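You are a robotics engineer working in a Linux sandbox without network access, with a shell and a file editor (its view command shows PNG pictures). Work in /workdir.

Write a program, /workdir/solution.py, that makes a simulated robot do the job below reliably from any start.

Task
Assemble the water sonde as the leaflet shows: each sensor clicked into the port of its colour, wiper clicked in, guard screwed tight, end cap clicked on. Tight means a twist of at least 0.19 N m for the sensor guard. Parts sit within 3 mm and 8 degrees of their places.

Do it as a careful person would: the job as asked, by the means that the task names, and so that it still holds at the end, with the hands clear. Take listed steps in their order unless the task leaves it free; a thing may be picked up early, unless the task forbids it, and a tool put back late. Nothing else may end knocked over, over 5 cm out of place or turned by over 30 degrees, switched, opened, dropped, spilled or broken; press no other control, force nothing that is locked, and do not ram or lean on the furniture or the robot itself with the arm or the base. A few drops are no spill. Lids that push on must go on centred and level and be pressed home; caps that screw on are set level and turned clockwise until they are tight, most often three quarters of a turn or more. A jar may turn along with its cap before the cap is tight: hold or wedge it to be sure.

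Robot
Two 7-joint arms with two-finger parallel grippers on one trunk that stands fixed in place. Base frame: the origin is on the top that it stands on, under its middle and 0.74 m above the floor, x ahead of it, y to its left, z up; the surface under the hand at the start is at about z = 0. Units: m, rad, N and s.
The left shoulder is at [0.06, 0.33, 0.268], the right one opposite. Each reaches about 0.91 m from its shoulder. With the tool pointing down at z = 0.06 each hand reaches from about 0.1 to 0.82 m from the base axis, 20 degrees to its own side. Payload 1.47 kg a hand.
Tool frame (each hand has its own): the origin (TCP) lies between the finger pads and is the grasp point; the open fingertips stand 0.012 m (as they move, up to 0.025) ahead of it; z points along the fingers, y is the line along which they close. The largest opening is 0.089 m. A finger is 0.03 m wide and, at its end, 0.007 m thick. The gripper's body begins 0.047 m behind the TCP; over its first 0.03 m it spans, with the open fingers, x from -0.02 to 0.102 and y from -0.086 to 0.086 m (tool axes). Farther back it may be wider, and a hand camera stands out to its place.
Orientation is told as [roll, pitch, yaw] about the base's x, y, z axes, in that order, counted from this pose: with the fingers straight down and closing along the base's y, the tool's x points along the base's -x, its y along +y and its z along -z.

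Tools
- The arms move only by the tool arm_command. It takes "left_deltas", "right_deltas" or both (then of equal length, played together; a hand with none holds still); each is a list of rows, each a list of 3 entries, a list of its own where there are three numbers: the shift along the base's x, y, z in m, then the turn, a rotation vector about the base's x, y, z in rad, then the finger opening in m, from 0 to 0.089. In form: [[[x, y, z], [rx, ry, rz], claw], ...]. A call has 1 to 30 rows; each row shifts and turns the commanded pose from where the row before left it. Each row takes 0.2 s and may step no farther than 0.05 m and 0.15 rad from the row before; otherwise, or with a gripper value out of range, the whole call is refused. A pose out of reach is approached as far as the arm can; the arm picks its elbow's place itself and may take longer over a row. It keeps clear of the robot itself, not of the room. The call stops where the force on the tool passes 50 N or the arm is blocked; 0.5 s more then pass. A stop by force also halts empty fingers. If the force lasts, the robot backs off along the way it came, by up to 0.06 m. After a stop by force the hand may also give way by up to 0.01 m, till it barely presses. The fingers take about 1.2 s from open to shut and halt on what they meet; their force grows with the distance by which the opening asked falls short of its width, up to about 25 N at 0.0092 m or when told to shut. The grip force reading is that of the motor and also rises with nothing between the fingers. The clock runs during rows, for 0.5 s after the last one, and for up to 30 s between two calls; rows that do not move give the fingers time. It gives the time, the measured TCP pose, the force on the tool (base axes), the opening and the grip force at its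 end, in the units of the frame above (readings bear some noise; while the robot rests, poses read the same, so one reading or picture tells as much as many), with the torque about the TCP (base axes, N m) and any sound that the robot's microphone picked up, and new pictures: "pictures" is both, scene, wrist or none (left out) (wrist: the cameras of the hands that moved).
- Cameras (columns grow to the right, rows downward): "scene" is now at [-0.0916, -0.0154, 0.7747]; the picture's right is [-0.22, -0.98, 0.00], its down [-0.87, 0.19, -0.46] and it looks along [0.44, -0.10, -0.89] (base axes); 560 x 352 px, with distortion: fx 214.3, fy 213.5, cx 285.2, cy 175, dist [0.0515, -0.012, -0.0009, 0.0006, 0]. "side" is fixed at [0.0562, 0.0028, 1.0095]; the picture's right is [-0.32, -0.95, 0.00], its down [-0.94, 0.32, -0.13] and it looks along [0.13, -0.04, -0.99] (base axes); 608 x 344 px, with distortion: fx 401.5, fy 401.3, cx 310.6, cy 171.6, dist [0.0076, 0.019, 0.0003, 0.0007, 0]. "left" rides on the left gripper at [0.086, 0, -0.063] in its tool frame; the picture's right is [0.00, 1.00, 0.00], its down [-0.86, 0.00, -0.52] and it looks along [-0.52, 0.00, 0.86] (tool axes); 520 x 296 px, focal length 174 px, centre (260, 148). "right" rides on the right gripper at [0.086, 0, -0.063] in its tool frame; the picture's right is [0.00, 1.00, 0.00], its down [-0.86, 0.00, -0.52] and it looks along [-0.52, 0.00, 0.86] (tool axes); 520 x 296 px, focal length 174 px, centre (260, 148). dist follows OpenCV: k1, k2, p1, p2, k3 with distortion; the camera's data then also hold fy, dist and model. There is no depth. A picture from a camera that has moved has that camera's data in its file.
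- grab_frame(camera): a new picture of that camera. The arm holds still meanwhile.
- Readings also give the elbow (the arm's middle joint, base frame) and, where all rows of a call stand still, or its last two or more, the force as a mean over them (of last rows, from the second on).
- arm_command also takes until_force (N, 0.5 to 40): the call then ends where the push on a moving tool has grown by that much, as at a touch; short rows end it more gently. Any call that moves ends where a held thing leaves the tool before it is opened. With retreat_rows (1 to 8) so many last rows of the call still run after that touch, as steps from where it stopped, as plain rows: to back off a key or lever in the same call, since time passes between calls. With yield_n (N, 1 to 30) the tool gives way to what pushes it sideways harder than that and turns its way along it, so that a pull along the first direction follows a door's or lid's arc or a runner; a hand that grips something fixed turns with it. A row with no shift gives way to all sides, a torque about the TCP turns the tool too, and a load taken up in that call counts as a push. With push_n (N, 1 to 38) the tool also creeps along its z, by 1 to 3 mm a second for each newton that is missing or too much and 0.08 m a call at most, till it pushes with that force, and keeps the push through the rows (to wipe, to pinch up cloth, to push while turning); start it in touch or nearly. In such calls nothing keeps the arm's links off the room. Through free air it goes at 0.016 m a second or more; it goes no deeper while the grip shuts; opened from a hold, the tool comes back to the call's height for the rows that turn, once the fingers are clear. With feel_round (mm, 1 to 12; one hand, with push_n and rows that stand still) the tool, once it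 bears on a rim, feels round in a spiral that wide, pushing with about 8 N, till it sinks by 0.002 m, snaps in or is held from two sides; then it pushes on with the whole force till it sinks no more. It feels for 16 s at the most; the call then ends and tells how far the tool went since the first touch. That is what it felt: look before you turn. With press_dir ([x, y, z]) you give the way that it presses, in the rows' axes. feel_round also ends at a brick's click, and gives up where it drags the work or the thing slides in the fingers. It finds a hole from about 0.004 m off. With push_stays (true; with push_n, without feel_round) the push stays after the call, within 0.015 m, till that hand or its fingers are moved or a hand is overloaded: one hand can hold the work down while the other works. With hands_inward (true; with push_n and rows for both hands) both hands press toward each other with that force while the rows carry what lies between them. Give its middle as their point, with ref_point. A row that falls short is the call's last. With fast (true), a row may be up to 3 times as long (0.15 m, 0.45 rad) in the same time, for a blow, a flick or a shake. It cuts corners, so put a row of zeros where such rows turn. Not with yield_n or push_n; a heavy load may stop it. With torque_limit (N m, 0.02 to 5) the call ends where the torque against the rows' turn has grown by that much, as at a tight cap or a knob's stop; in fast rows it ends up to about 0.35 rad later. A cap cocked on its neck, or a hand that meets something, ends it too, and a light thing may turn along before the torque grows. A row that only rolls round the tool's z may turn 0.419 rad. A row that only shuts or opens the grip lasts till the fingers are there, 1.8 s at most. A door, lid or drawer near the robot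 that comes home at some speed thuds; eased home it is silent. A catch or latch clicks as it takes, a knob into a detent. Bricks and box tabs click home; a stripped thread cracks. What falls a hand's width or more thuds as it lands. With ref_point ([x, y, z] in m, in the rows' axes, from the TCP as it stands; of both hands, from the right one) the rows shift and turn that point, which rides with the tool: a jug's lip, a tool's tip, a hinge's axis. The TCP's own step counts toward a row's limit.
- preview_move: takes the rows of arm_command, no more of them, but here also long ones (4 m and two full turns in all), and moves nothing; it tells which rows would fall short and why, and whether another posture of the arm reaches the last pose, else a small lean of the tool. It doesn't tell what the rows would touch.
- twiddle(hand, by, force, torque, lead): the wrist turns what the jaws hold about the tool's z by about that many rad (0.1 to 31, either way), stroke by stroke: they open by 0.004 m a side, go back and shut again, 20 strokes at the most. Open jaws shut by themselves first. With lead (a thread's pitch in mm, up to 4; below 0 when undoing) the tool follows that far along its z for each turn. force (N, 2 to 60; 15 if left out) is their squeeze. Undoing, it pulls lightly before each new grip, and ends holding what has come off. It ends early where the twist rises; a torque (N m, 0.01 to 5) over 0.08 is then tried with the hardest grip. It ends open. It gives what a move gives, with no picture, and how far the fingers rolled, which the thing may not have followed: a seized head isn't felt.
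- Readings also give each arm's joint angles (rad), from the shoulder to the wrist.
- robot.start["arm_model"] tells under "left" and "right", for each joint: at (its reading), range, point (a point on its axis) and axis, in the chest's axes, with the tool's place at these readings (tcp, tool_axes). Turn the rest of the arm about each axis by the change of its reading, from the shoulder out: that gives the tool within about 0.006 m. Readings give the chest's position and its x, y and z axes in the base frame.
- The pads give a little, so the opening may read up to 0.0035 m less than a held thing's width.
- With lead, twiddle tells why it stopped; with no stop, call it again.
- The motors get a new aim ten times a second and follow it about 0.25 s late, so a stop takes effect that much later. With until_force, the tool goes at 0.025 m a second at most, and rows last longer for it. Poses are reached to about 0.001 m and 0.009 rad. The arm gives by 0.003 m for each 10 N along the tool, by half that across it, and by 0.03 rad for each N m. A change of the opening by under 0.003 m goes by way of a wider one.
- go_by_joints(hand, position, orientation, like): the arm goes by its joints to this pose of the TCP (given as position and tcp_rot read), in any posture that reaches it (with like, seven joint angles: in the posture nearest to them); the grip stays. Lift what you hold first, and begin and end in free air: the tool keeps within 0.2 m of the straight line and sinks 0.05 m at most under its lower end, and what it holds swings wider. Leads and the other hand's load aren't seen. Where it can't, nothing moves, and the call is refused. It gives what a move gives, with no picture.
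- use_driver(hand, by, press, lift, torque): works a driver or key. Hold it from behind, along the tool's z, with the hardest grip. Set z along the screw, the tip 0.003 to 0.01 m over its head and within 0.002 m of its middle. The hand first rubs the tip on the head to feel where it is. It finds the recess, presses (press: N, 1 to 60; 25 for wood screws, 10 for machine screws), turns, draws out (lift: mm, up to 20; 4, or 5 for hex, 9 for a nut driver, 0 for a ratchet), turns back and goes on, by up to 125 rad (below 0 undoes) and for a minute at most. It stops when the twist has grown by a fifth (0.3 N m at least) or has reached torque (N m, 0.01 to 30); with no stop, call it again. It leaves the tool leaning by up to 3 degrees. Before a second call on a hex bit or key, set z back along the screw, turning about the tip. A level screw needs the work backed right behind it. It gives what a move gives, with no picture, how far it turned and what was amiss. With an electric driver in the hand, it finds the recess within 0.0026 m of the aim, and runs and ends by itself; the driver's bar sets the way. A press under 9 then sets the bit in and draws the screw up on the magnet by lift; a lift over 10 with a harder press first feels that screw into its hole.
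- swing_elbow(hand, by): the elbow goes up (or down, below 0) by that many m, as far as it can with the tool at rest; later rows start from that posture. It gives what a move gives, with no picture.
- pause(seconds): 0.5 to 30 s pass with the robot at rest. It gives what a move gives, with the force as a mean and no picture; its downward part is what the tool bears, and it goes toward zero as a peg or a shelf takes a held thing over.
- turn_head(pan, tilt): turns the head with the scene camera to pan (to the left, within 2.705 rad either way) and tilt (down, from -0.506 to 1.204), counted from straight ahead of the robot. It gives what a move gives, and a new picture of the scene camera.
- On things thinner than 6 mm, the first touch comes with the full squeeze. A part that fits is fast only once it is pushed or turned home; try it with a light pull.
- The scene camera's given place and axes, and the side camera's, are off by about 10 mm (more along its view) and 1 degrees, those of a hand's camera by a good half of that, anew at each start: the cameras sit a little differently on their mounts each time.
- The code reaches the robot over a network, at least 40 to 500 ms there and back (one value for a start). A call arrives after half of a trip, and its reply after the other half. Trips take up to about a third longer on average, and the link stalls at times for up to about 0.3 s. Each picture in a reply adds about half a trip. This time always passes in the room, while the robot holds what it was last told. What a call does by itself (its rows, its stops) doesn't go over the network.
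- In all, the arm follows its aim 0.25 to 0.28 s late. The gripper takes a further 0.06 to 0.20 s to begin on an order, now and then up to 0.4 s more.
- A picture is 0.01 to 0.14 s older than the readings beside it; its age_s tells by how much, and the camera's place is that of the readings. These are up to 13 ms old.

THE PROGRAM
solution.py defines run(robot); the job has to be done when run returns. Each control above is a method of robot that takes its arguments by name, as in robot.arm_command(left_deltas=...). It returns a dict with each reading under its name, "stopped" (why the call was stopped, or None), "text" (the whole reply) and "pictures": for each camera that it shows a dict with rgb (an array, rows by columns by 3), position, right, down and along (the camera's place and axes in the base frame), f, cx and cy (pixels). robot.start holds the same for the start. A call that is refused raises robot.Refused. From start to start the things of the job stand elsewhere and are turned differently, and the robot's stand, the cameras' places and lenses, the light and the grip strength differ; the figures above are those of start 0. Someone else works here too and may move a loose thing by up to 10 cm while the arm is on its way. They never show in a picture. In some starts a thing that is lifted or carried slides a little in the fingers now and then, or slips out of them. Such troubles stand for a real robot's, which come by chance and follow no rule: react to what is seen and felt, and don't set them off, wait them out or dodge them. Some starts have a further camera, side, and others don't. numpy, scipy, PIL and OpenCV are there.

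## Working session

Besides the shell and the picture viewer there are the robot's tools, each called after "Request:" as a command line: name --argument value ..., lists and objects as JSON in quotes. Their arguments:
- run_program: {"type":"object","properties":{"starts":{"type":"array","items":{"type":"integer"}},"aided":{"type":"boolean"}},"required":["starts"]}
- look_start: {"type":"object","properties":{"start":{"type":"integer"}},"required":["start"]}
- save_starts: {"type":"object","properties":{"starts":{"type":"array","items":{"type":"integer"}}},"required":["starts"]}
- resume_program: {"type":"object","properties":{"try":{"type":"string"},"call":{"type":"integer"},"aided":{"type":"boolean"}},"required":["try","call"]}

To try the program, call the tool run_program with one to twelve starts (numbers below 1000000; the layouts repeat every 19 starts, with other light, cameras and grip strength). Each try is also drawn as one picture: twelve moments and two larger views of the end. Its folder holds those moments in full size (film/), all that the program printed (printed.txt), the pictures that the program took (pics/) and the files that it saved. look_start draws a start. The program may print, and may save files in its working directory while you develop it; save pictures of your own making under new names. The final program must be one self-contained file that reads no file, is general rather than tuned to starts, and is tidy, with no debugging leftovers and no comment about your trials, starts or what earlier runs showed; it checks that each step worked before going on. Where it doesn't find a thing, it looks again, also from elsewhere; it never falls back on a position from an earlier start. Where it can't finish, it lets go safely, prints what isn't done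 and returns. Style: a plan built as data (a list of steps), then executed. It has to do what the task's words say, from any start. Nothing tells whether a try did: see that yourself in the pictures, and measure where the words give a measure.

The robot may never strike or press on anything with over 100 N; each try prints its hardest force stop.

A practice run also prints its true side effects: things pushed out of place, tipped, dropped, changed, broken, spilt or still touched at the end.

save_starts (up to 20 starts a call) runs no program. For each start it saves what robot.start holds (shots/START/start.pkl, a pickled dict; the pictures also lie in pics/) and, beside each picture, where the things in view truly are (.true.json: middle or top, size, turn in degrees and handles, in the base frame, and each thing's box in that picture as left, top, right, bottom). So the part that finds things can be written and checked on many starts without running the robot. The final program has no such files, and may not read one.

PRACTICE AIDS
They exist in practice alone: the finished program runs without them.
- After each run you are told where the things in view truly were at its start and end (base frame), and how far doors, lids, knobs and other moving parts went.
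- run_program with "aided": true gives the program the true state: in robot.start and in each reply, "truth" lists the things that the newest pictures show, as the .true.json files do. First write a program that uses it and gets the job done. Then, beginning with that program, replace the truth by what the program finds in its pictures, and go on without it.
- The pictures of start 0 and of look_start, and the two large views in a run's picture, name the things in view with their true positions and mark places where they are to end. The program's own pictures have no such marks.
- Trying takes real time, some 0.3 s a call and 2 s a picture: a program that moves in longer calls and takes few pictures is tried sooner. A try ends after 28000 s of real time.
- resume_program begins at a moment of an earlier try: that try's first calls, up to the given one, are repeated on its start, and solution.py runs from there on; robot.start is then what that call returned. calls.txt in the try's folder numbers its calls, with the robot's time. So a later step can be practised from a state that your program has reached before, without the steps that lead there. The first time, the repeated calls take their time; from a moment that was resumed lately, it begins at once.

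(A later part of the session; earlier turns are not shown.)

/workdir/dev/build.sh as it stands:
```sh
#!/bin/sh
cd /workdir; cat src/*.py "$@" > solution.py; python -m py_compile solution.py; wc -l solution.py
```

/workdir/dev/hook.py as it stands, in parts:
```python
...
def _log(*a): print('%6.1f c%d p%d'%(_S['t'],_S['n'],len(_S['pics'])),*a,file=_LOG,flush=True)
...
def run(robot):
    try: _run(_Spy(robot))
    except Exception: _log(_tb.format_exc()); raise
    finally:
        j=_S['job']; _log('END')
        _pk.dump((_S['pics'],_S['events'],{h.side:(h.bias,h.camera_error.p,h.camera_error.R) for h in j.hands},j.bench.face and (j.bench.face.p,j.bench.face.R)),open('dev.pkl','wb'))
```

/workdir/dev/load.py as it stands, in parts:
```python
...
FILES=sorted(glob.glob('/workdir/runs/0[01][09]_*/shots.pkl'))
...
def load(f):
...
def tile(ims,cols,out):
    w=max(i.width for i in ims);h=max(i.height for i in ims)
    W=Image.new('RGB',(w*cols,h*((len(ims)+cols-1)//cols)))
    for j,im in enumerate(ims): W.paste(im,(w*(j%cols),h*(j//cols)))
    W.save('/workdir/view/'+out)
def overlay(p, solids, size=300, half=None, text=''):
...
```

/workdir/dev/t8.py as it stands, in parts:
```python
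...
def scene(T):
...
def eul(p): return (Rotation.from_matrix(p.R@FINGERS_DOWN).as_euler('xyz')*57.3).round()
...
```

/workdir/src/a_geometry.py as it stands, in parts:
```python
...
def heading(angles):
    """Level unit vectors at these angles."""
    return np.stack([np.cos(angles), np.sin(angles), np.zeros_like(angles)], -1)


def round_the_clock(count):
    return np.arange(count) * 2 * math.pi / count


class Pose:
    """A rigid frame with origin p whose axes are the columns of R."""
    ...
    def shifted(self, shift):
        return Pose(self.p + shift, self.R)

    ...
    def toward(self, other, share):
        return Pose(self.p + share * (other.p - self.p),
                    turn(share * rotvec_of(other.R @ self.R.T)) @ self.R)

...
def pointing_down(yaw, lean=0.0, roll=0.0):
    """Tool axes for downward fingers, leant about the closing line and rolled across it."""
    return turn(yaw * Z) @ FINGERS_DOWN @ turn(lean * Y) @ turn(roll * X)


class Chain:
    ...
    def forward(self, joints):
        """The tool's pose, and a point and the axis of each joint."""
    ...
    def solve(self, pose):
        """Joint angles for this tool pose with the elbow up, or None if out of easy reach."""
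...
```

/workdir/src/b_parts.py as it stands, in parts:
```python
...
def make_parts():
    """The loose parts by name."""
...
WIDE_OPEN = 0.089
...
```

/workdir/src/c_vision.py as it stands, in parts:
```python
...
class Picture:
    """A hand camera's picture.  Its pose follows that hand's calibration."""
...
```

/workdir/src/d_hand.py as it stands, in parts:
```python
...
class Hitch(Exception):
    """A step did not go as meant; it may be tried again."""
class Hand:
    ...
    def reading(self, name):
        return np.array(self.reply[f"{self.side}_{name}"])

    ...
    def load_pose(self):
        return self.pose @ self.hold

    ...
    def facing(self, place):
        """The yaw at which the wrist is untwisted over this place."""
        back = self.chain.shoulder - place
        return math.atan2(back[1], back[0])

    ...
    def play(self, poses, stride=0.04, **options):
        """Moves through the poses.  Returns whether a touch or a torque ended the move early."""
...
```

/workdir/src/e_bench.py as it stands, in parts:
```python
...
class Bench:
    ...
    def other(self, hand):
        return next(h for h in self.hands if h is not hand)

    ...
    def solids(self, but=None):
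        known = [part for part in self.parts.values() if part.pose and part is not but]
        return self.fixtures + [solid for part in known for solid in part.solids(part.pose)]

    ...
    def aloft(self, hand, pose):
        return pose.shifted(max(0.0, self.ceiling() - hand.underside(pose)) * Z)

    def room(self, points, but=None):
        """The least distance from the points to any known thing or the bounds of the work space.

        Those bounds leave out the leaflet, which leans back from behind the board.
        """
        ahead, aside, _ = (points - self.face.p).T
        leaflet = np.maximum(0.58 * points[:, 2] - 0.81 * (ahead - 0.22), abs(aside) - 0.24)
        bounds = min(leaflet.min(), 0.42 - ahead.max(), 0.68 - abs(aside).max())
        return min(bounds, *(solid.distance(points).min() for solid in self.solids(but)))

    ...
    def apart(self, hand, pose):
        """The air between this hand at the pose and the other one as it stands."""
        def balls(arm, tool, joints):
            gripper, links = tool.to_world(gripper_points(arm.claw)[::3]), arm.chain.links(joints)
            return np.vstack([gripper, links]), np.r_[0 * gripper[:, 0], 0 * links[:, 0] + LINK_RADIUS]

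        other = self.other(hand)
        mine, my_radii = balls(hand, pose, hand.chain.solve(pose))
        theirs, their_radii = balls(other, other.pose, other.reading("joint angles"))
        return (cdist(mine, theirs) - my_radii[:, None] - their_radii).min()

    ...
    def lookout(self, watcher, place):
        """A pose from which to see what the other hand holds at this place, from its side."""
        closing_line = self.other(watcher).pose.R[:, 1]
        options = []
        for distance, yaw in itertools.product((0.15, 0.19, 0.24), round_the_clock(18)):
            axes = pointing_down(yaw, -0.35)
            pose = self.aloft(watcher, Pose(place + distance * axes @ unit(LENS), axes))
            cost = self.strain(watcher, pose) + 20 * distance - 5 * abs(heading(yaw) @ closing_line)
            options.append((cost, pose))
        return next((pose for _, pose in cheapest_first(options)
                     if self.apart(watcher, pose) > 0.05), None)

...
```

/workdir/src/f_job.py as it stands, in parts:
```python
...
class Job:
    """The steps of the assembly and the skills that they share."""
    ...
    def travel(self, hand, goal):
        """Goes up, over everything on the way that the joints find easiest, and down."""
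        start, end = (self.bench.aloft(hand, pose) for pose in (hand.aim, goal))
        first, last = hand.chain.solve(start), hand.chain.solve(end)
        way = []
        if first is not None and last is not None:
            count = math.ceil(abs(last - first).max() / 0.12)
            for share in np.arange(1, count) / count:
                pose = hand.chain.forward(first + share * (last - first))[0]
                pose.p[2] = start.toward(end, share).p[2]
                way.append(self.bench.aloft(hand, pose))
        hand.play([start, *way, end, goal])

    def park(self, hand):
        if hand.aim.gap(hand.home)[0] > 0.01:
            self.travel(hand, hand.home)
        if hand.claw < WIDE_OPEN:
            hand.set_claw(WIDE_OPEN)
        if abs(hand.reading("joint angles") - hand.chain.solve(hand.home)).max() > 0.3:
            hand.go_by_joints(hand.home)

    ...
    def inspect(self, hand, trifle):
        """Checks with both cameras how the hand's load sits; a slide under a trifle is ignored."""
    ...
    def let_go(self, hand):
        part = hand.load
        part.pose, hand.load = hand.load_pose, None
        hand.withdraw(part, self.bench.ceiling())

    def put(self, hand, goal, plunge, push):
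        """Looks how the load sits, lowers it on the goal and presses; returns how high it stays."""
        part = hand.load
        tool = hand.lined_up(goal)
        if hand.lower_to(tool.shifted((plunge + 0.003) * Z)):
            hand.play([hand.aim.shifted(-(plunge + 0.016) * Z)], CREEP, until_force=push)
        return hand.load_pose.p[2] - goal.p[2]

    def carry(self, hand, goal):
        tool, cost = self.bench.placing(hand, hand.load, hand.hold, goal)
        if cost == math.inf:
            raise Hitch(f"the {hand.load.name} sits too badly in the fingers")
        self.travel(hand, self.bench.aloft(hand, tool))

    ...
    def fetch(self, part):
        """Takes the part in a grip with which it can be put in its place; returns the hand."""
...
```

Request:
run_program --starts '[5,9]' --aided true

```text
start 5: the program crashed; ended at 255 s after 98 calls; force stops 1, the hardest at 63 N; side effects: sonde salinity is still touched; picture: runs/012_start5/film.png
truly, at the start (base frame, m): oxygen sensor middle [0.252, 0.238, 0.058], turned -90.0 degrees; turbidity sensor middle [0.252, 0.162, 0.055], turned -90.0 degrees; acidity sensor middle [0.252, 0.276, 0.052], turned -90.0 degrees; salinity sensor middle [0.252, 0.124, 0.049], turned -90.0 degrees; wiper middle [0.252, 0.193, 0.068], turned -90.0 degrees; sensor guard middle [0.274, -0.127, 0.069], turned 149.0 degrees; end cap middle [0.272, -0.283, 0.024], turned 33.0 degrees; sonde leaflet middle [0.577, 0.01, 0.133], turned -89.0 degrees; sonde body middle [0.252, 0.005, 0.059], turned -90.0 degrees; sonde kit board middle [0.307, 0.005, 0.013], turned -90.0 degrees
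truly, at the end (base frame, m): oxygen sensor middle [0.252, 0.238, 0.058], turned -90.0 degrees; turbidity sensor middle [0.252, 0.162, 0.055], turned -90.0 degrees; acidity sensor middle [0.252, 0.276, 0.052], turned -90.0 degrees; salinity sensor middle [0.253, 0.12, 0.06], turned -99.0 degrees; wiper middle [0.252, 0.193, 0.068], turned -90.0 degrees; sensor guard middle [0.274, -0.127, 0.069], turned 149.0 degrees; end cap middle [0.272, -0.283, 0.024], turned 33.0 degrees; sonde body middle [0.252, 0.005, 0.059], turned -90.0 degrees; sonde kit board middle [0.307, 0.005, 0.013], turned -90.0 degrees; sonde leaflet middle [0.577, 0.01, 0.133], turned -89.0 degrees
While trying to click the green sensor into the green port: the right hand fell short: stopped in row 26 (left hand): the force on the tool passed its limit at 63 N (the readings are from after the stop) (hand on the other arm); the commanded pose is now the measured one.
Traceback (most recent call last):
  File "solution.py", line 1386, in run
    step.action(job, *step.arguments)
    ~~~~~~~~~~~^^^^^^^^^^^^^^^^^^^^^^
  File "solution.py", line 1456, in f
    def f(job,*a): _S['job']=job; _log(st.words); return getattr(job,st.action.__name__)(*a)
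                                                         ~~~~~~~~~~~~~~~~~~~~~~~~~~~~~~~^^^^
  File "solution.py", line 1313, in install
    self.inspect(hand, trifle)
    ~~~~~~~~~~~~^^^^^^^^^^^^^^
  File "solution.py", line 1430, in new
    r=old(self,*a,**k); after(self,r,b,*a); return r
  File "solution.py", line 1150, in inspect
    self.travel(watcher, post)
    ~~~~~~~~~~~^^^^^^^^^^^^^^^
  File "solution.py", line 1051, in travel
    hand.play([start, *way, end, goal])
    ~~~~~~~~~^^^^^^^^^^^^^^^^^^^^^^^^^^
  File "solution.py", line 768, in play
    raise Hitch(f"the {self.side} hand fell short: {stop or 'out of reach'}")
<run_path>.Hitch: the right hand fell short: stopped in row 26 (left hand): the force on the tool passed its limit at 63 N (the readings are from after the stop) (hand on the other arm); the commanded pose is now the measured one

During handling of the above exception, another exception occurred:

Traceback (most recent call last):
  File "solution.py", line 1461, in run
    try: _run(_Spy(robot))
         ~~~~^^^^^^^^^^^^^
  File "solution.py", line 1390, in run
    job.recover()
    ~~~~~~~~~~~^^
  File "solution.py", line 1246, in recover
    self.set_down(hand, rests[0])
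    ~~~~~~~~~~~~~^^^^^^^^^^^^^^^^
  File "solution.py", line 1218, in set_down
    raise Hitch(f"the {part.name} could not be set down")
<run_path>.Hitch: the green sensor could not be set down

start 9: the program crashed; ended at 307 s after 139 calls; force stops 0; side effects: sonde salinity is still touched; picture: runs/012_start9/film.png
truly, at the start (base frame, m): oxygen sensor middle [0.302, 0.288, 0.058], turned -90.0 degrees; turbidity sensor middle [0.302, 0.212, 0.055], turned -90.0 degrees; acidity sensor middle [0.302, 0.326, 0.052], turned -90.0 degrees; salinity sensor middle [0.302, 0.174, 0.049], turned -90.0 degrees; wiper middle [0.302, 0.243, 0.068], turned -90.0 degrees; sensor guard middle [0.333, -0.097, 0.069], turned 126.0 degrees; end cap middle [0.204, -0.193, 0.022], turned 55.0 degrees; sonde leaflet middle [0.626, 0.026, 0.133], turned -91.0 degrees; sonde body middle [0.302, 0.055, 0.059], turned -90.0 degrees; sonde kit board middle [0.357, 0.055, 0.013], turned -90.0 degrees
truly, at the end (base frame, m): oxygen sensor middle [0.302, 0.288, 0.058], turned -90.0 degrees; turbidity sensor middle [0.302, 0.212, 0.055], turned -90.0 degrees; acidity sensor middle [0.302, 0.326, 0.052], turned -90.0 degrees; salinity sensor middle [0.303, 0.173, 0.059], turned -95.0 degrees; wiper middle [0.302, 0.243, 0.068], turned -90.0 degrees; sensor guard middle [0.333, -0.097, 0.069], turned 126.0 degrees; end cap middle [0.204, -0.193, 0.022], turned 55.0 degrees; sonde body middle [0.302, 0.055, 0.059], turned -90.0 degrees; sonde kit board middle [0.357, 0.055, 0.013], turned -90.0 degrees; sonde leaflet middle [0.626, 0.026, 0.133], turned -91.0 degrees
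While trying to click the green sensor into the green port: the green sensor does not go in.
Traceback (most recent call last):
  File "solution.py", line 1386, in run
    step.action(job, *step.arguments)
    ~~~~~~~~~~~^^^^^^^^^^^^^^^^^^^^^^
  File "solution.py", line 1456, in f
    def f(job,*a): _S['job']=job; _log(st.words); return getattr(job,st.action.__name__)(*a)
                                                         ~~~~~~~~~~~~~~~~~~~~~~~~~~~~~~~^^^^
  File "solution.py", line 1319, in install
    raise Hitch(f"the {name} does not go in")
<run_path>.Hitch: the green sensor does not go in

During handling of the above exception, another exception occurred:

Traceback (most recent call last):
  File "solution.py", line 1461, in run
    try: _run(_Spy(robot))
         ~~~~^^^^^^^^^^^^^
  File "solution.py", line 1390, in run
    job.recover()
    ~~~~~~~~~~~^^
  File "solution.py", line 1246, in recover
    self.set_down(hand, rests[0])
    ~~~~~~~~~~~~~^^^^^^^^^^^^^^^^
  File "solution.py", line 1218, in set_down
    raise Hitch(f"the {part.name} could not be set down")
<run_path>.Hitch: the green sensor could not be set down
```

```bash
cd /workdir && cut -c1-190 runs/012_start9/dev.log | head -36; grep -n -A3 grasp runs/012_start5/dev.log | cut -c1-200
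cat > dev/ev.py <<'E'
# usage: ev.py out cols size regex run_dir... ; overlays of logged events ("kind name firstpic")
exec(open('/workdir/dev/load.py').read())
import sys,re
def load_run(d):
    pics,events,cal,face=pickle.load(open(d+'/dev.pkl','rb'))
    H={s:types.SimpleNamespace(bias=c[0],camera_error=Pose(c[1],c[2])) for s,c in cal.items()}
    class L:
        def __getitem__(s,i):
            d,side,g,T=pics[i]; p=Picture(d,H[side],[(Pose(a,b),o) for a,b,o in g]); p.truth=T; p.side=side; return p
        def __len__(s): return len(pics)
    return L(),events,face and Pose(*face)
if __name__=='__main__':
    parts=make_parts(); ims=[]
    for d in sys.argv[5:]:
        P,events,face=load_run(d)
        for kind,name,p,R,a,b,_ in events:
            tag=f'{kind} {name} p{b}'
            if re.search(sys.argv[4],tag):
                for i in range(a,b): ims.append(overlay(P[i],parts[name].solids(Pose(p,R)),int(sys.argv[3]),text=d.split('start')[-1]+' '+tag))
    tile(ims,int(sys.argv[2]),sys.argv[1])
E
cat > dev/pv.py <<'E'
# usage: pv.py out cols scale run_dir i j k ; raw pictures of a run
import sys; _n=__name__; __name__='x'; exec(open('/workdir/dev/ev.py').read())
P,_,_=load_run(sys.argv[4]); s=float(sys.argv[3]); ims=[]
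for i in sys.argv[5:]:
    p=P[int(i)]; rgb=p.rgb.copy(); e=cv2.dilate(p.open_view,np.ones((3,3)))-p.open_view; rgb[e>0]=rgb[e>0]*0.5+(0,0,127)
    im=Image.fromarray((255*np.clip(rgb/255,0,1)**0.8).astype(np.uint8)).rotate(180).resize((int(520*s),int(296*s)),Image.LANCZOS); ImageDraw.Draw(im).text((8,8),i,fill=(255,0,0)); ims.append(im)
tile(ims,int(sys.argv[2]),sys.argv[1])
E
python dev/pv.py a.png 2 1.5 runs/012_start9 24 25
```

```text
   0.0 c0 p0 bring the arms into their working posture
   7.4 c2 p0 find the sonde's ports
  48.3 c22 p9   cal left 7 [302.5  55.1 108.1] miss 0.08 [ 0.8 -3.   2. ]
  83.0 c37 p16   cal right 7 [303.1  55.6 108.6] miss 0.10 [-7.5  1.5  4.2]
  83.0 c37 p16 find the loose parts
  99.2 c43 p18   see green sensor 0.89 0.35 0.29 at [303. 174.  48.] tilt 0.5 | err [ 1.4  0.2 -0.6] T0 Y-90.0
  99.2 c43 p18   see red sensor 0.77 0.37 0.32 at [303. 326.  50.] tilt 1.1 | err [ 0.7  0.3 -1.9] T0 Y-90.0
  99.2 c43 p18   see yellow sensor 0.84 0.38 0.37 at [304. 212.  55.] tilt 1.3 | err [ 1.9  0.3 -0.2] T0 Y-90.0
  99.2 c43 p18   see blue sensor 0.87 0.39 0.32 at [303. 288.  57.] tilt 0.5 | err [ 0.7  0.5 -1. ] T0 Y-90.0
  99.2 c43 p18   see guard 0.89 0.37 0.33 at [334. -97.  69.] tilt 0.4 | err [ 0.9  0.1 -0.2] T0 Y126.0
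  99.2 c43 p18   see end cap 0.91 0.21 0.11 at [ 205. -193.   21.] tilt 23.3 | err [ 1.  -0.4 -1. ] T21 Y55.0
 117.8 c50 p21   see green sensor 0.86 0.86 0.20 at [302. 174.  49.] tilt 0.3 | err [ 0.3 -0.1 -0.4] T0 Y-90.0
 117.8 c50 p21   see red sensor 0.91 0.90 0.34 at [302. 326.  52.] tilt 0.6 | err [ 0.3  0.5 -0.3] T0 Y-90.0
 117.8 c50 p21   see yellow sensor 0.89 0.89 0.25 at [302. 212.  55.] tilt 0.2 | err [ 0.4  0.2 -0.2] T0 Y-90.0
 117.8 c50 p21   see blue sensor 0.82 0.82 0.26 at [303. 288.  58.] tilt 0.2 | err [ 0.6  0.3 -0.3] T0 Y-90.0
 117.8 c50 p21   see wiper 0.83 0.41 0.41 at [303. 243.  67.] tilt 0.3 yaw -90 | err [ 0.6 -0.3 -0.7] T0 Y-90.0
 117.8 c50 p21 click the green sensor into the green port
 135.1 c56 p24   see green sensor 0.89 0.89 at [302. 174.  49.] tilt 0.1 | err [ 0.3  0.2 -0.3] T0 Y-90.0
 135.1 c56 p24   found green sensor at [302. 174.  49.] tilt 0.0 | err [ 0.3  0.2 -0.3] T0 Y-90.0
 140.5 c58 p25   there green sensor 0.87
 140.5 c58 p25   there guard 0.00
 140.5 c58 p25   see guard 0.00 at [334. -97.  69.] tilt 0.4 | err [ 0.9  0.1 -0.2] T0 Y126.0
 150.6 c64 p26   there green sensor 0.83
 152.6 c65 p26   grasp left rot [  0.2   0.1 105.2] q [ 0.1 -0.4  0.6  2.8  0.4  0.7 -1. ] open 0.014 foot [-0.4  0.  76.3] at [303. 174.  49.] tilt 0.2 | err [ 1.   0.2 -0.2] T1 Y-90.0
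 166.8 c71 p28   inspect n1 q0.75 foot moved [-1.8 -0.  -1.6] rot [ 0.  -4.4  0.8] TAKEN at [289.  43. 182.] tilt 4.2 | err [ 0.3 -0.2  2. ] T1 Y-60.0
 176.9 c77 p28   put left 12.6 mm, off [ 1.6 -1.2] F [-0.4  0.1  0.5] at [292.  42. 143.] tilt 0.3 | err [ 1.4 -0.9  2.2] T3 Y-60.0
 178.7 c80 p30   inspect n1 q0.72 foot moved [-0.7 -0.   0.2] rot [ 0.  -0.1 -0.1] TAKEN at [291.  43. 178.] tilt 0.2 | err [ 0.2 -0.2  1.8] T3 Y-60.0
 188.4 c86 p30   put left 11.8 mm, off [ 0.  -0.8] F [ 0.4  0.3 -0.7] at [291.  43. 142.] tilt 0.1 | err [-0.1 -0.3  1.4] T2 Y-60.0
 190.2 c89 p32   inspect n1 q0.70 foot moved [-0.5 -0.  -0.3] rot [ 0.  -0.8  0.2] TAKEN at [290.  44. 179.] tilt 0.7 | err [0.8 0.1 1.7] T2 Y-60.0
 200.5 c95 p32   put left 12.3 mm, off [ 0.9 -0.6] F [ 0.3 -0.3 -0.3] at [292.  43. 143.] tilt 0.2 | err [ 0.6 -0.3  1.9] T3 Y-60.0
 202.2 c98 p34   inspect n1 q0.71 foot moved [-0.5 -0.   0. ] rot [ 0.  -0.2 -0. ] TAKEN at [290.  43. 178.] tilt 0.4 | err [-0.3 -0.2  1.1] T3 Y-60.0
 212.1 c104 p34   put left 11.9 mm, off [ 0.1 -0.6] F [-0.6  0.7 -0.8] at [291.  43. 142.] tilt 0.2 | err [-0.   0.   1.5] T2 Y-60.0
 212.1 c104 p34 HITCH the green sensor does not go in
 230.9 c110 p36   inspect n1 q0.78 foot moved [-1.9 -0.   0.6] rot [ 0.  -0.7 -0.1] TAKEN at [301. 176. 178.] tilt 0.9 | err [-0.1  0.6  1.1] T2 Y-96.0
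 250.0 c117 p36   put left 11.8 mm, off [1.3 0. ] F [-0.4  0.2  0.6] at [303. 174.  60.] tilt 0.3 | err [0.4 0.9 1.4] T3 Y-96.0
 258.5 c121 p38   inspect n1 q0.71 foot moved [-0.1 -0.  -0.1] rot [ 0.   0.2 -0.2]  at [300. 174. 177.] tilt 0.3 | err [-0.6  0.8  0.8] T3 Y-96.0
24: 147.9 c61 p24   grasp left rot [  0.1   0.1 105.1] q [ 0.4 -0.5  0.5  2.9  0.3  0.7 -0.7] open 0.0137 foot [-0.6 -0.  76.3] at [251. 125.  49.] tilt 0.1 | err [-0.8  0.6 -0.1] T1 Y-90.0
25- 158.3 c64 p24    STOP stopped in row 26 (left hand): the force on the tool passed its limit at 63 N (the readings are from after the stop) (hand on the other arm); the commanded pose is now the me
26- 158.3 c64 p24 HITCH the right hand fell short: stopped in row 26 (left hand): the force on the tool passed its limit at 63 N (the readings are from after the stop) (hand on the other arm); the com
27- 172.9 c69 p26   inspect n43 q0.60 foot moved [-1.6 -0.1 -2.7] rot [ 0.1 -3.6  0.7] TAKEN at [240. 130. 171.] tilt 2.9 | err [-0.5  0.2  2.6] T5 Y-100.0
```

View /workdir/view/a.png

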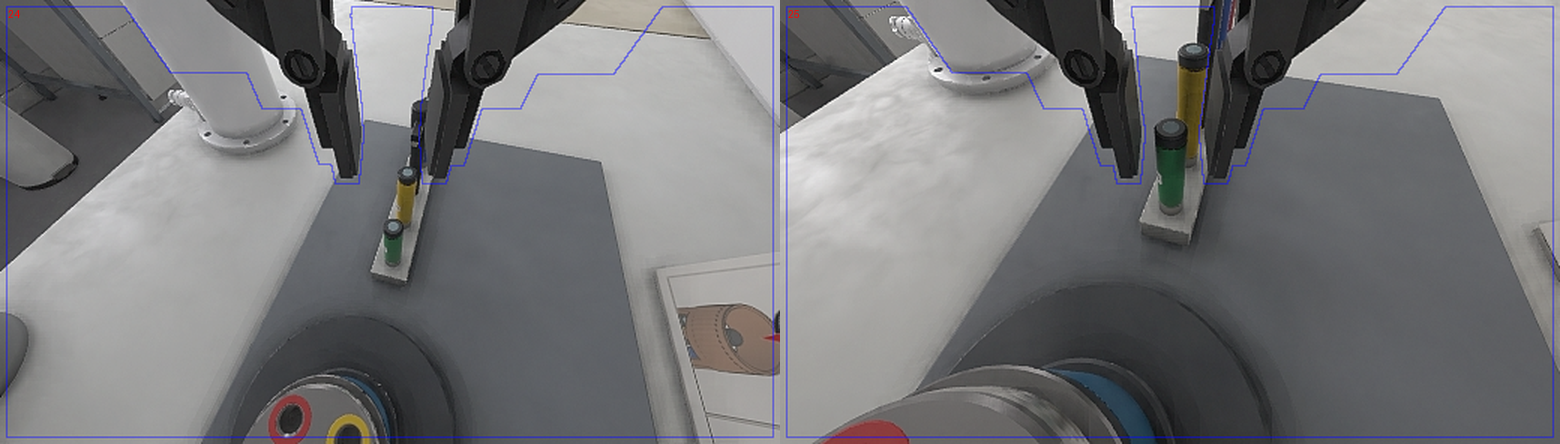

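```bash
cd /workdir && python dev/pv.py a.png 2 1.5 runs/012_start9 26 27 28 29; python dev/ev.py b.png 4 380 'inspect.*p(28|30)' runs/012_start9
```

```text
(no output)
```

View /workdir/view/a.png

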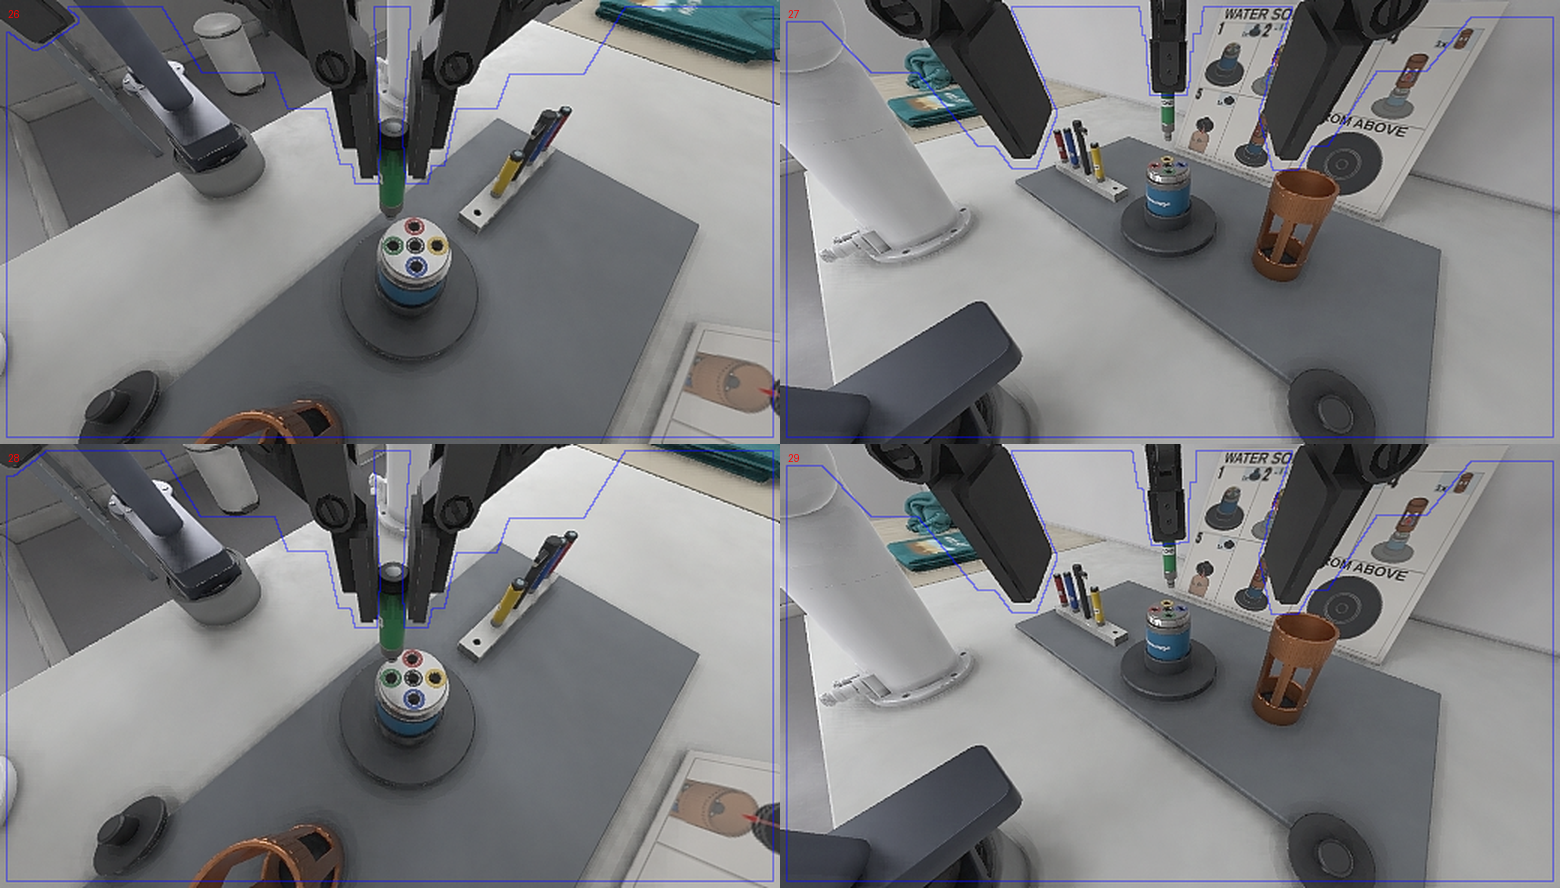

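View /workdir/view/b.png

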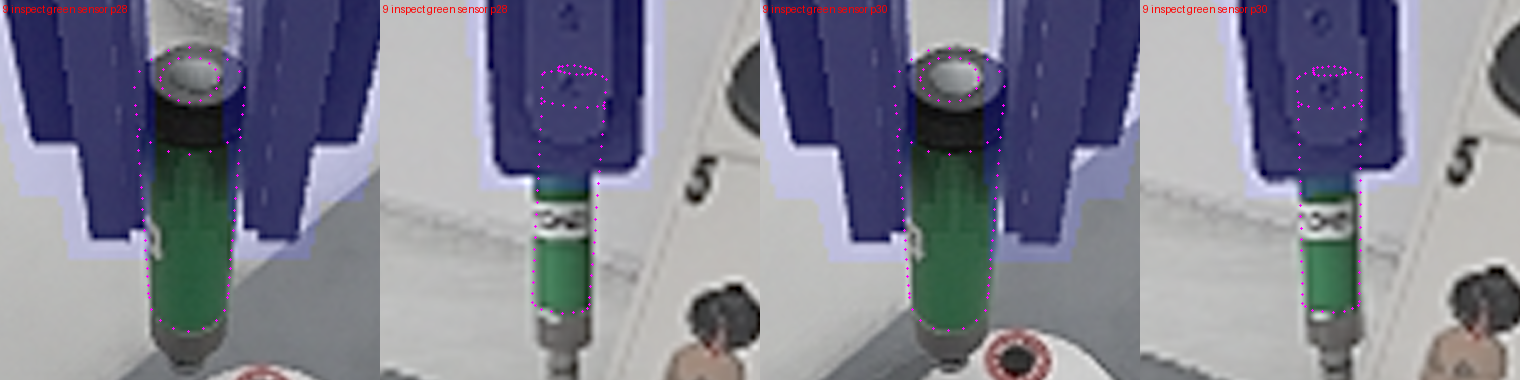

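```bash
cd /workdir && python - <<'E'
s=open('src/f_job.py').read()
a=s.index('        """Goes up, over everything'); b=s.index('    def park(')
s=s[:a]+'        hand.play(self.bench.way(hand, goal))\n\n'+s[b:]
open('src/f_job.py','w').write(s)
s=open('src/e_bench.py').read()
s=s.replace('''    def room(self''','''    def way(self, hand, goal):
        """Poses that lead up, over everything as the joints find it easiest, and down to the goal."""
        start, end = self.aloft(hand, hand.aim), self.aloft(hand, goal)
        first, last = hand.chain.solve(start), hand.chain.solve(end)
        over = []
        if first is not None and last is not None:
            count = math.ceil(abs(last - first).max() / 0.12)
            for share in np.arange(1, count) / count:
                pose = hand.chain.forward(first + share * (last - first))[0]
                pose.p[2] = start.toward(end, share).p[2]
                over.append(self.aloft(hand, pose))
        return [start, *over, end, goal]

    def room(self''')
s=s.replace('''        mine, my_radii = balls(hand, pose, hand.chain.solve(pose))''','''        if (joints := hand.chain.solve(pose)) is None:
            return 0.0
        mine, my_radii = balls(hand, pose, joints)''')
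s=s.replace('''        for distance, yaw in itertools.product((0.15, 0.19, 0.24), round_the_clock(18)):
''','''        for distance, twist in itertools.product((0.15, 0.19, 0.24), np.linspace(-2.6, 2.6, 19)):
            yaw = watcher.facing(place) + twist
''')
s=s.replace("if self.apart(watcher, pose) > 0.05), None)","if all(self.apart(watcher, p) > 0.05 for p in self.way(watcher, pose)[::-1])), None)")
open('src/e_bench.py','w').write(s)
E
cat > dev/t9.py <<'E'
__name__='x'; exec(open('/workdir/dev/t8.py').read())
for f in FILES[1],FILES[4],FILES[-1]:
    job=scene(pickle.load(open(f,'rb'))[0]['scene']['truth']); b=job.bench; print(b.face.p)
    for h,yaws in zip(job.hands,((90,135,180),(-90,-135))):
      for yaw in yaws:
        w=b.other(h); w.aim=w.home; w.claw=WIDE_OPEN; h.claw=0.0
        tool=Pose(b.face.p+0.16*Z,pointing_down(math.radians(yaw)))
        h.reply={h.side+'_position':tool.p,h.side+'_tcp_rot':[0,0,math.radians(yaw)],h.side+'_joint angles':h.chain.solve(tool)}
        t=time.time(); p=b.lookout(w,tool.p-0.045*Z)
        print(h.side,yaw,p and ((p.p-tool.p)*1e3).round(),p and eul(p),p and w.chain.solve(p),'%.1f'%(time.time()-t))
E
python dev/t9.py
```

```text
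[ 0.25 -0.1   0.11]
left 90 [139. -38.  -3.] [  0. -20. 165.] [ 0.4  -0.09  0.    2.01  0.22  1.5   0.63] 0.2
left 135 [ -26. -181.    8.] [  0. -20.  82.] [-0.2  -1.23  0.    2.75  0.35  1.63  1.53] 0.4
left 180 [  21. -143.   -3.] [ -0. -20.  98.] [ 0.06 -0.92  0.    2.68  0.35  1.43  1.42] 0.2
right -90 [138.  42.  -3.] [   0.  -20. -163.] [0.72 0.24 0.   1.64 0.3  1.46 0.96] 0.2
right -135 [ 21. 181.   8.] [  0. -20. -97.] [ 0.66 -0.71  0.    2.58  0.33  1.11  1.99] 0.3
[0.25 0.01 0.11]
left 90 [143. -15.  -3.] [  0. -20. 174.] [0.64 0.16 0.   1.72 0.23 1.52 0.7 ] 0.2
left 135 [   4. -182.    8.] [ -0. -20.  91.] [ 0.36 -0.99  0.    2.7   0.34  1.32  1.84] 0.4
left 180 [   3. -144.   -3.] [ -0. -20.  91.] [ 0.54 -0.93  0.    2.72  0.33  1.19  1.99] 0.2
right -90 [143.  17.  -3.] [   0.  -20. -173.] [0.62 0.13 0.   1.76 0.23 1.51 0.69] 0.2
right -135 [  1. 182.   8.] [  0. -20. -90.] [ 0.32 -1.02  0.    2.71  0.34  1.35  1.82] 0.4
[0.3  0.06 0.11]
left 90 [181. -26.   8.] [  0. -20. 172.] [0.6  0.51 0.   1.19 0.24 1.69 0.74] 0.2
left 135 [  -4. -182.    8.] [  0. -20.  89.] [ 0.5  -0.75  0.    2.6   0.33  1.13  1.97] 0.4
left 180 [  38. -139.   -3.] [  0. -20. 105.] [ 0.53 -0.44  0.    2.41  0.38  1.11  1.68] 0.3
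right -90 [174.  55.   8.] [   0.  -20. -162.] [0.37 0.2  0.   1.64 0.22 1.58 0.65] 0.4
right -135 [-33. 180.   8.] [ -0. -20. -80.] [ 0.09 -1.06  0.    2.72  0.34  1.39  1.79] 0.5
```

```bash
cd /workdir && cat > dev/exp2.py <<'E'


def _install(self, name):
    part = self.parts[name]
    hand = self.fetch(part)
    self.carry(hand, part.seat)
    self.inspect(hand, 1.0)
    off = {'green sensor':0.002,'red sensor':0.003,'yellow sensor':0.0025,'blue sensor':0.002,'wiper':0.003,'guard':0.003,'end cap':0.003}[name]*heading(np.random.uniform(0,6.28))
    seat=part.seat; part.seat=seat.shifted(off)
    height = self.put(hand, part.seat, part.plunge, part.push); part.seat=seat
    _log('  offset',off*1e3,(hand.load_pose.p-seat.p)*1e3)
    if not hand.clicked and height>0.003:
        hand.reply=r=self.robot.arm_command(**{hand.side+'_deltas':[[[0,0,0],[0,0,0],0.0]]*3},push_n=part.push,feel_round=4,press_dir=[0,0,-1])
        _log('  FEEL',[l for l in r['text'].split('\n') if not l.startswith(('left_','right_','chest','head ','truth'))][:6],(hand.load_pose.p-seat.p)*1e3,hand.reading('force'))
        hand.aim=hand.pose; height=hand.load_pose.p[2]-seat.p[2]
    if not (hand.clicked if name != "guard" else height < 0.003):
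        self.carry(hand, part.seat); self.inspect(hand, 0.004)
        height = self.put(hand, part.seat, part.plunge, part.push)
    if hand.clicked if name != "guard" else height < 0.003:
        part.seated = True
        self.let_go(hand)
        return
    raise Hitch(f"the {name} does not go in")
Job.install=_install
E
dev/build.sh dev/hook.py dev/exp2.py; sed -i 's/except Exception: _log(_tb.format_exc()); raise/except Exception as e: _log(_tb.format_exc()); print("CRASH",repr(e))/' dev/hook.py; dev/build.sh dev/hook.py dev/exp2.py
```

```text
1495 solution.py
1495 solution.py
```

Request:
run_program --starts '[5,9]' --aided true

```text
start 5: the program ran to its end; ended at 959 s after 411 calls; force stops 0; side effects: none; picture: runs/013_start5/film.png
truly, at the start (base frame, m): oxygen sensor middle [0.252, 0.238, 0.058], turned -90.0 degrees; turbidity sensor middle [0.252, 0.162, 0.055], turned -90.0 degrees; acidity sensor middle [0.252, 0.276, 0.052], turned -90.0 degrees; salinity sensor middle [0.252, 0.124, 0.049], turned -90.0 degrees; wiper middle [0.252, 0.193, 0.068], turned -90.0 degrees; sensor guard middle [0.274, -0.127, 0.069], turned 149.0 degrees; end cap middle [0.272, -0.283, 0.024], turned 33.0 degrees; sonde leaflet middle [0.577, 0.01, 0.133], turned -89.0 degrees; sonde body middle [0.252, 0.005, 0.059], turned -90.0 degrees; sonde kit board middle [0.307, 0.005, 0.013], turned -90.0 degrees
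truly, at the end (base frame, m): oxygen sensor middle [0.264, -0.006, 0.14], turned -90.0 degrees; turbidity sensor middle [0.264, 0.017, 0.137], turned 0.0 degrees; acidity sensor middle [0.241, 0.017, 0.134], turned -12.0 degrees; salinity sensor middle [0.24, -0.006, 0.131], turned -75.0 degrees; wiper middle [0.253, -0.002, 0.15], turned -87.0 degrees; sensor guard middle [0.252, 0.005, 0.155], turned -163.0 degrees; end cap middle [0.252, 0.005, 0.222], turned 65.0 degrees
While trying to click the red sensor into the red port: the red sensor does not go in.
The sonde is assembled.

start 9: the program ran to its end; ended at 921 s after 403 calls; force stops 0; side effects: none; picture: runs/013_start9/film.png
truly, at the start (base frame, m): oxygen sensor middle [0.302, 0.288, 0.058], turned -90.0 degrees; turbidity sensor middle [0.302, 0.212, 0.055], turned -90.0 degrees; acidity sensor middle [0.302, 0.326, 0.052], turned -90.0 degrees; salinity sensor middle [0.302, 0.174, 0.049], turned -90.0 degrees; wiper middle [0.302, 0.243, 0.068], turned -90.0 degrees; sensor guard middle [0.333, -0.097, 0.069], turned 126.0 degrees; end cap middle [0.204, -0.193, 0.022], turned 55.0 degrees; sonde leaflet middle [0.626, 0.026, 0.133], turned -91.0 degrees; sonde body middle [0.302, 0.055, 0.059], turned -90.0 degrees; sonde kit board middle [0.357, 0.055, 0.013], turned -90.0 degrees
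truly, at the end (base frame, m): oxygen sensor middle [0.314, 0.044, 0.14], turned -105.0 degrees; turbidity sensor middle [0.314, 0.067, 0.137], turned 8.0 degrees; acidity sensor middle [0.291, 0.067, 0.134], turned -31.0 degrees; salinity sensor middle [0.291, 0.044, 0.131], turned -60.0 degrees; wiper middle [0.304, 0.048, 0.15], turned -76.0 degrees; sensor guard middle [0.302, 0.055, 0.155], turned -143.0 degrees; end cap middle [0.302, 0.055, 0.222], turned 53.0 degrees
While trying to click the red sensor into the red port: the red sensor does not go in.
The sonde is assembled.
```

```bash
cd /workdir && grep -v 'see \|there \|found\|grasp' runs/013_start5/dev.log | sed 's/  */ /g' | cut -c1-330 | tail -n +6 | head -60
```

```text
 113.6 c46 p19 click the green sensor into the green port
 157.7 c66 p26 inspect n43 q0.54 foot moved [-2.1 0. -2.2] rot [-0. -2.7 -0.3] at [239. -6. 181.] tilt 2.6 | err [-0.6 0.5 2. ] T0 Y-75.0
 170.9 c72 p26 heard snap
 170.9 c72 p26 put left -0.9 mm, off [ 1.8 -0.1] F [4. 1. 0.8] at [240. -6. 131.] tilt 0.4 | err [ 0.1 0.8 -0.3] T0 Y-75.0
 170.9 c72 p26 offset [-2. -0.1 0. ] [-0.2 -0.2 -0.9]
 175.0 c74 p26 click the red sensor into the red port
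 221.9 c95 p33 inspect n1 q0.70 foot moved [-2.2 -0. -0.5] rot [ 0.1 -1.2 0.4] at [240. 20. 217.] tilt 1.1 | err [-0. 1.7 0.1] T0 Y-105.0
 233.6 c101 p33 put left 9.3 mm, off [-0.4 -0.3] F [-2.2 0.1 1.1] at [243. 18. 144.] tilt 0.1 | err [ 0.8 -0.9 -1.1] T2 Y-105.0
 233.6 c101 p33 offset [2.7 1.3 0. ] [2.3 1. 9.3]
 251.0 c102 p33 FEEL ['t: 251.0', "left joints allow a turn about the tool's z of: [2.443, -4.189]", 'the left tool went since the first touch: [0.0003, 0.0002, -0.0029]'] [3. 1.1 6.7] [0.9 0.9 6.3]
 252.8 c105 p35 inspect n43 q0.62 foot moved [-4.4 -0.2 -4.8] rot [ 0.1 -4.5 -1.2] TAKEN at [239. 18. 217.] tilt 4.5 | err [0.3 0.3 2.5] T1 Y-98.0
 266.2 c111 p35 put left 11.5 mm, off [0.4 0.5] F [0. 1. 0.2] at [241. 18. 146.] tilt 0.1 | err [-0. 0.6 2.1] T4 Y-98.0
 266.2 c111 p35 HITCH the red sensor does not go in
 282.8 c116 p37 inspect n1 q0.67 foot moved [ 1.8 -0. -1.4] rot [-0. 0.6 -0.3] TAKEN at [250. 280. 217.] tilt 0.6 | err [1.2 0.8 3.5] T4 Y0.0
 301.5 c122 p37 put left 14.4 mm, off [0.3 0.3] F [ 0.3 -0.3 0.9] at [250. 279. 66.] tilt 0.1 | err [1.4 0.6 3.7] T3 Y0.0
 309.9 c126 p39 inspect n1 q0.71 foot moved [ 0. -0. -0.4] rot [0. 0.3 0. ] at [250. 279. 216.] tilt 0.2 | err [0.6 0.3 3.8] T3 Y0.0
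 328.8 c132 p39 put left 14.6 mm, off [-0.8 0.4] F [-0.6 0.4 0.8] at [249. 279. 66.] tilt 0.1 | err [1.3 0.7 2.9] T3 Y0.0
 337.1 c136 p41 inspect n1 q0.68 foot moved [-0. 0. -0.4] rot [-0. 0.4 -0.1] at [249. 279. 216.] tilt 0.3 | err [1.2 0.2 3.9] T3 Y0.0
 358.0 c143 p41 put left 4.0 mm, off [ 0.9 -1.1] F [ 1.6 -1.4 -1. ] at [251. 277. 55.] tilt 0.4 | err [0.8 0.4 3.3] T4 Y0.0
 369.6 c146 p41 click the red sensor into the red port
 410.5 c166 p48 inspect n43 q0.59 foot moved [-2.1 0. -1. ] rot [-0. -1.6 -0.1] at [239. 18. 218.] tilt 1.4 | err [-0.1 1.2 1.3] T1 Y-17.0
 424.1 c172 p48 put left 9.9 mm, off [ 0.6 -0.6] F [ 0.6 -1.4 0.3] at [242. 14. 144.] tilt 0.2 | err [ 0.7 0.8 -0.5] T1 Y-17.0
 424.1 c172 p48 offset [ 0.6 -2.9 0. ] [ 1.2 -3.5 9.9]
 431.5 c173 p48 heard snap
 431.5 c173 p48 STOP stopped in row 3 (left hand): it sank and bears again, or is held from two sides; the commanded pose is now the measured one
 431.5 c173 p48 FEEL ['t: 431.5', "left joints allow a turn about the tool's z of: [2.618, -4.189]", 'the left tool went since the first touch: [-0.002, 0.003, -0.0121]', 'heard: snap', 'stopped in row 3 (left hand): it sank and bears again, or is held from two sides; the commanded pose is now the measured one'] [ 0.9 -0.5 -2.6]
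 435.3 c175 p48 click the yellow sensor into the yellow port
 480.9 c196 p55 inspect n43 q0.64 foot moved [ 1.8 -0.1 -3.3] rot [0.2 2.1 0.4] at [263. 16. 227.] tilt 2.1 | err [0.3 0.1 4.3] T0 Y0.0
 495.1 c202 p55 heard snap
 495.1 c202 p55 put left -0.4 mm, off [-0.4 2. ] F [-2.3 3. -0.9] at [264. 16. 137.] tilt 0.4 | err [-0. 0.3 0.1] T1 Y0.0
 495.1 c202 p55 offset [ 0.5 -2.4 0. ] [ 0.1 -0.5 -0.4]
 499.0 c204 p55 click the blue sensor into the blue port
 548.4 c225 p62 inspect n1 q0.68 foot moved [-2.6 -0. -0.5] rot [ 0. -2.1 0.1] at [263. -5. 236.] tilt 1.8 | err [-0.5 1.3 1.1] T0 Y-90.0
 561.7 c231 p62 heard snap
 561.7 c231 p62 put left -0.7 mm, off [-1.3 -1.6] F [-3.8 -1.8 0.4] at [264. -6. 140.] tilt 0.4 | err [-0.4 1.1 -0.2] T0 Y-90.0
 561.7 c231 p62 offset [1. 1.7 0. ] [-0.4 0.1 -0.7]
 565.7 c233 p62 click the wiper in
 614.1 c254 p69 inspect n1 q0.67 foot moved [0. 0. 0.2] rot [-0. 0.6 2.8] at [249. -2. 249.] tilt 0.7 yaw -93 | err [ 0. -0. -0.7] T0 Y-89.0
 626.6 c260 p69 put left 9.5 mm, off [-0.2 -0.6] F [ 0.1 -0.2 -0.1] at [250. -5. 160.] tilt 0.1 yaw -90 | err [ 0.3 -0. -0.9] T1 Y-89.0
 626.6 c260 p69 offset [-1.6 -2.5 0. ] [-1.9 -3.1 9.5]
 633.9 c261 p69 heard snap
 633.9 c261 p69 STOP stopped in row 3 (left hand): it sank and bears again, or is held from two sides; the commanded pose is now the measured one
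 633.9 c261 p69 FEEL ['t: 633.9', "left joints allow a turn about the tool's z of: [2.443, -4.363]", 'the left tool went since the first touch: [-0.0018, -0.0002, -0.0118]', 'heard: snap', 'stopped in row 3 (left hand): it sank and bears again, or is held from two sides; the commanded pose is now the measured one'] [-0.4 -3.1 -2
 637.8 c263 p69 set the guard on its thread
 683.4 c284 p76 inspect n1 q0.81 foot moved [-0.3 0. -0.1] rot [0. 0.1 1.6] at [252. 5. 277.] tilt 0.5 | err [-0. 0.5 1.5] T0 Y-166.0
 696.1 c290 p76 put left 8.3 mm, off [-0.3 -0.4] F [-0.2 -0.2 -2.1] at [255. 7. 168.] tilt 0.5 | err [-0.1 0.9 1.4] T1 Y-166.0
 696.1 c290 p76 offset [2.5 1.7 0. ] [2.2 1.3 8.3]
 701.6 c291 p76 STOP stopped in row 3 (right hand): it sank and bears again, or is held from two sides; the commanded pose is now the measured one
 701.6 c291 p76 FEEL ['t: 701.6', "right joints allow a turn about the tool's z of: [4.189, -2.618]", 'the right tool went since the first touch: [-0.0028, -0.0015, -0.0082]', 'stopped in row 3 (right hand): it sank and bears again, or is held from two sides; the commanded pose is now the measured one'] [-0.6 -0.4 0. ] [ 1.3 0.6
 706.5 c293 p76 screw the guard tight
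 875.2 c378 p76 click the end cap on
 921.8 c399 p83 inspect n43 q0.63 foot moved [ 1. 0.1 -0.7] rot [-1.1 6.6 -2.4] at [252. 6. 246.] tilt 6.7 | err [-0.1 -0.8 0.5] T0 Y62.0
 933.6 c405 p83 put left 3.5 mm, off [0.6 0. ] F [-0.1 -0.8 2. ] at [253. 8. 226.] tilt 0.6 | err [ 1.2 -0.7 -0.7] T6 Y64.0
 933.6 c405 p83 offset [0.4 3. 0. ] [1. 3. 3.5]
 942.2 c406 p83 heard snap
 942.2 c406 p83 STOP stopped in row 3 (right hand): it sank and bears again, or is held from two sides; the commanded pose is now the measured one
 942.2 c406 p83 FEEL ['t: 942.2', "right joints allow a turn about the tool's z of: [2.793, -3.142]", 'the right tool went since the first touch: [-0.0002, -0.0028, -0.0053]', 'heard: snap', 'stopped in row 3 (right hand): it sank and bears again, or is held from two sides; the commanded pose is now the measured one'] [ 0.6 -0.7
 946.0 c408 p83 take the hands away
 959.0 c411 p83 END
```

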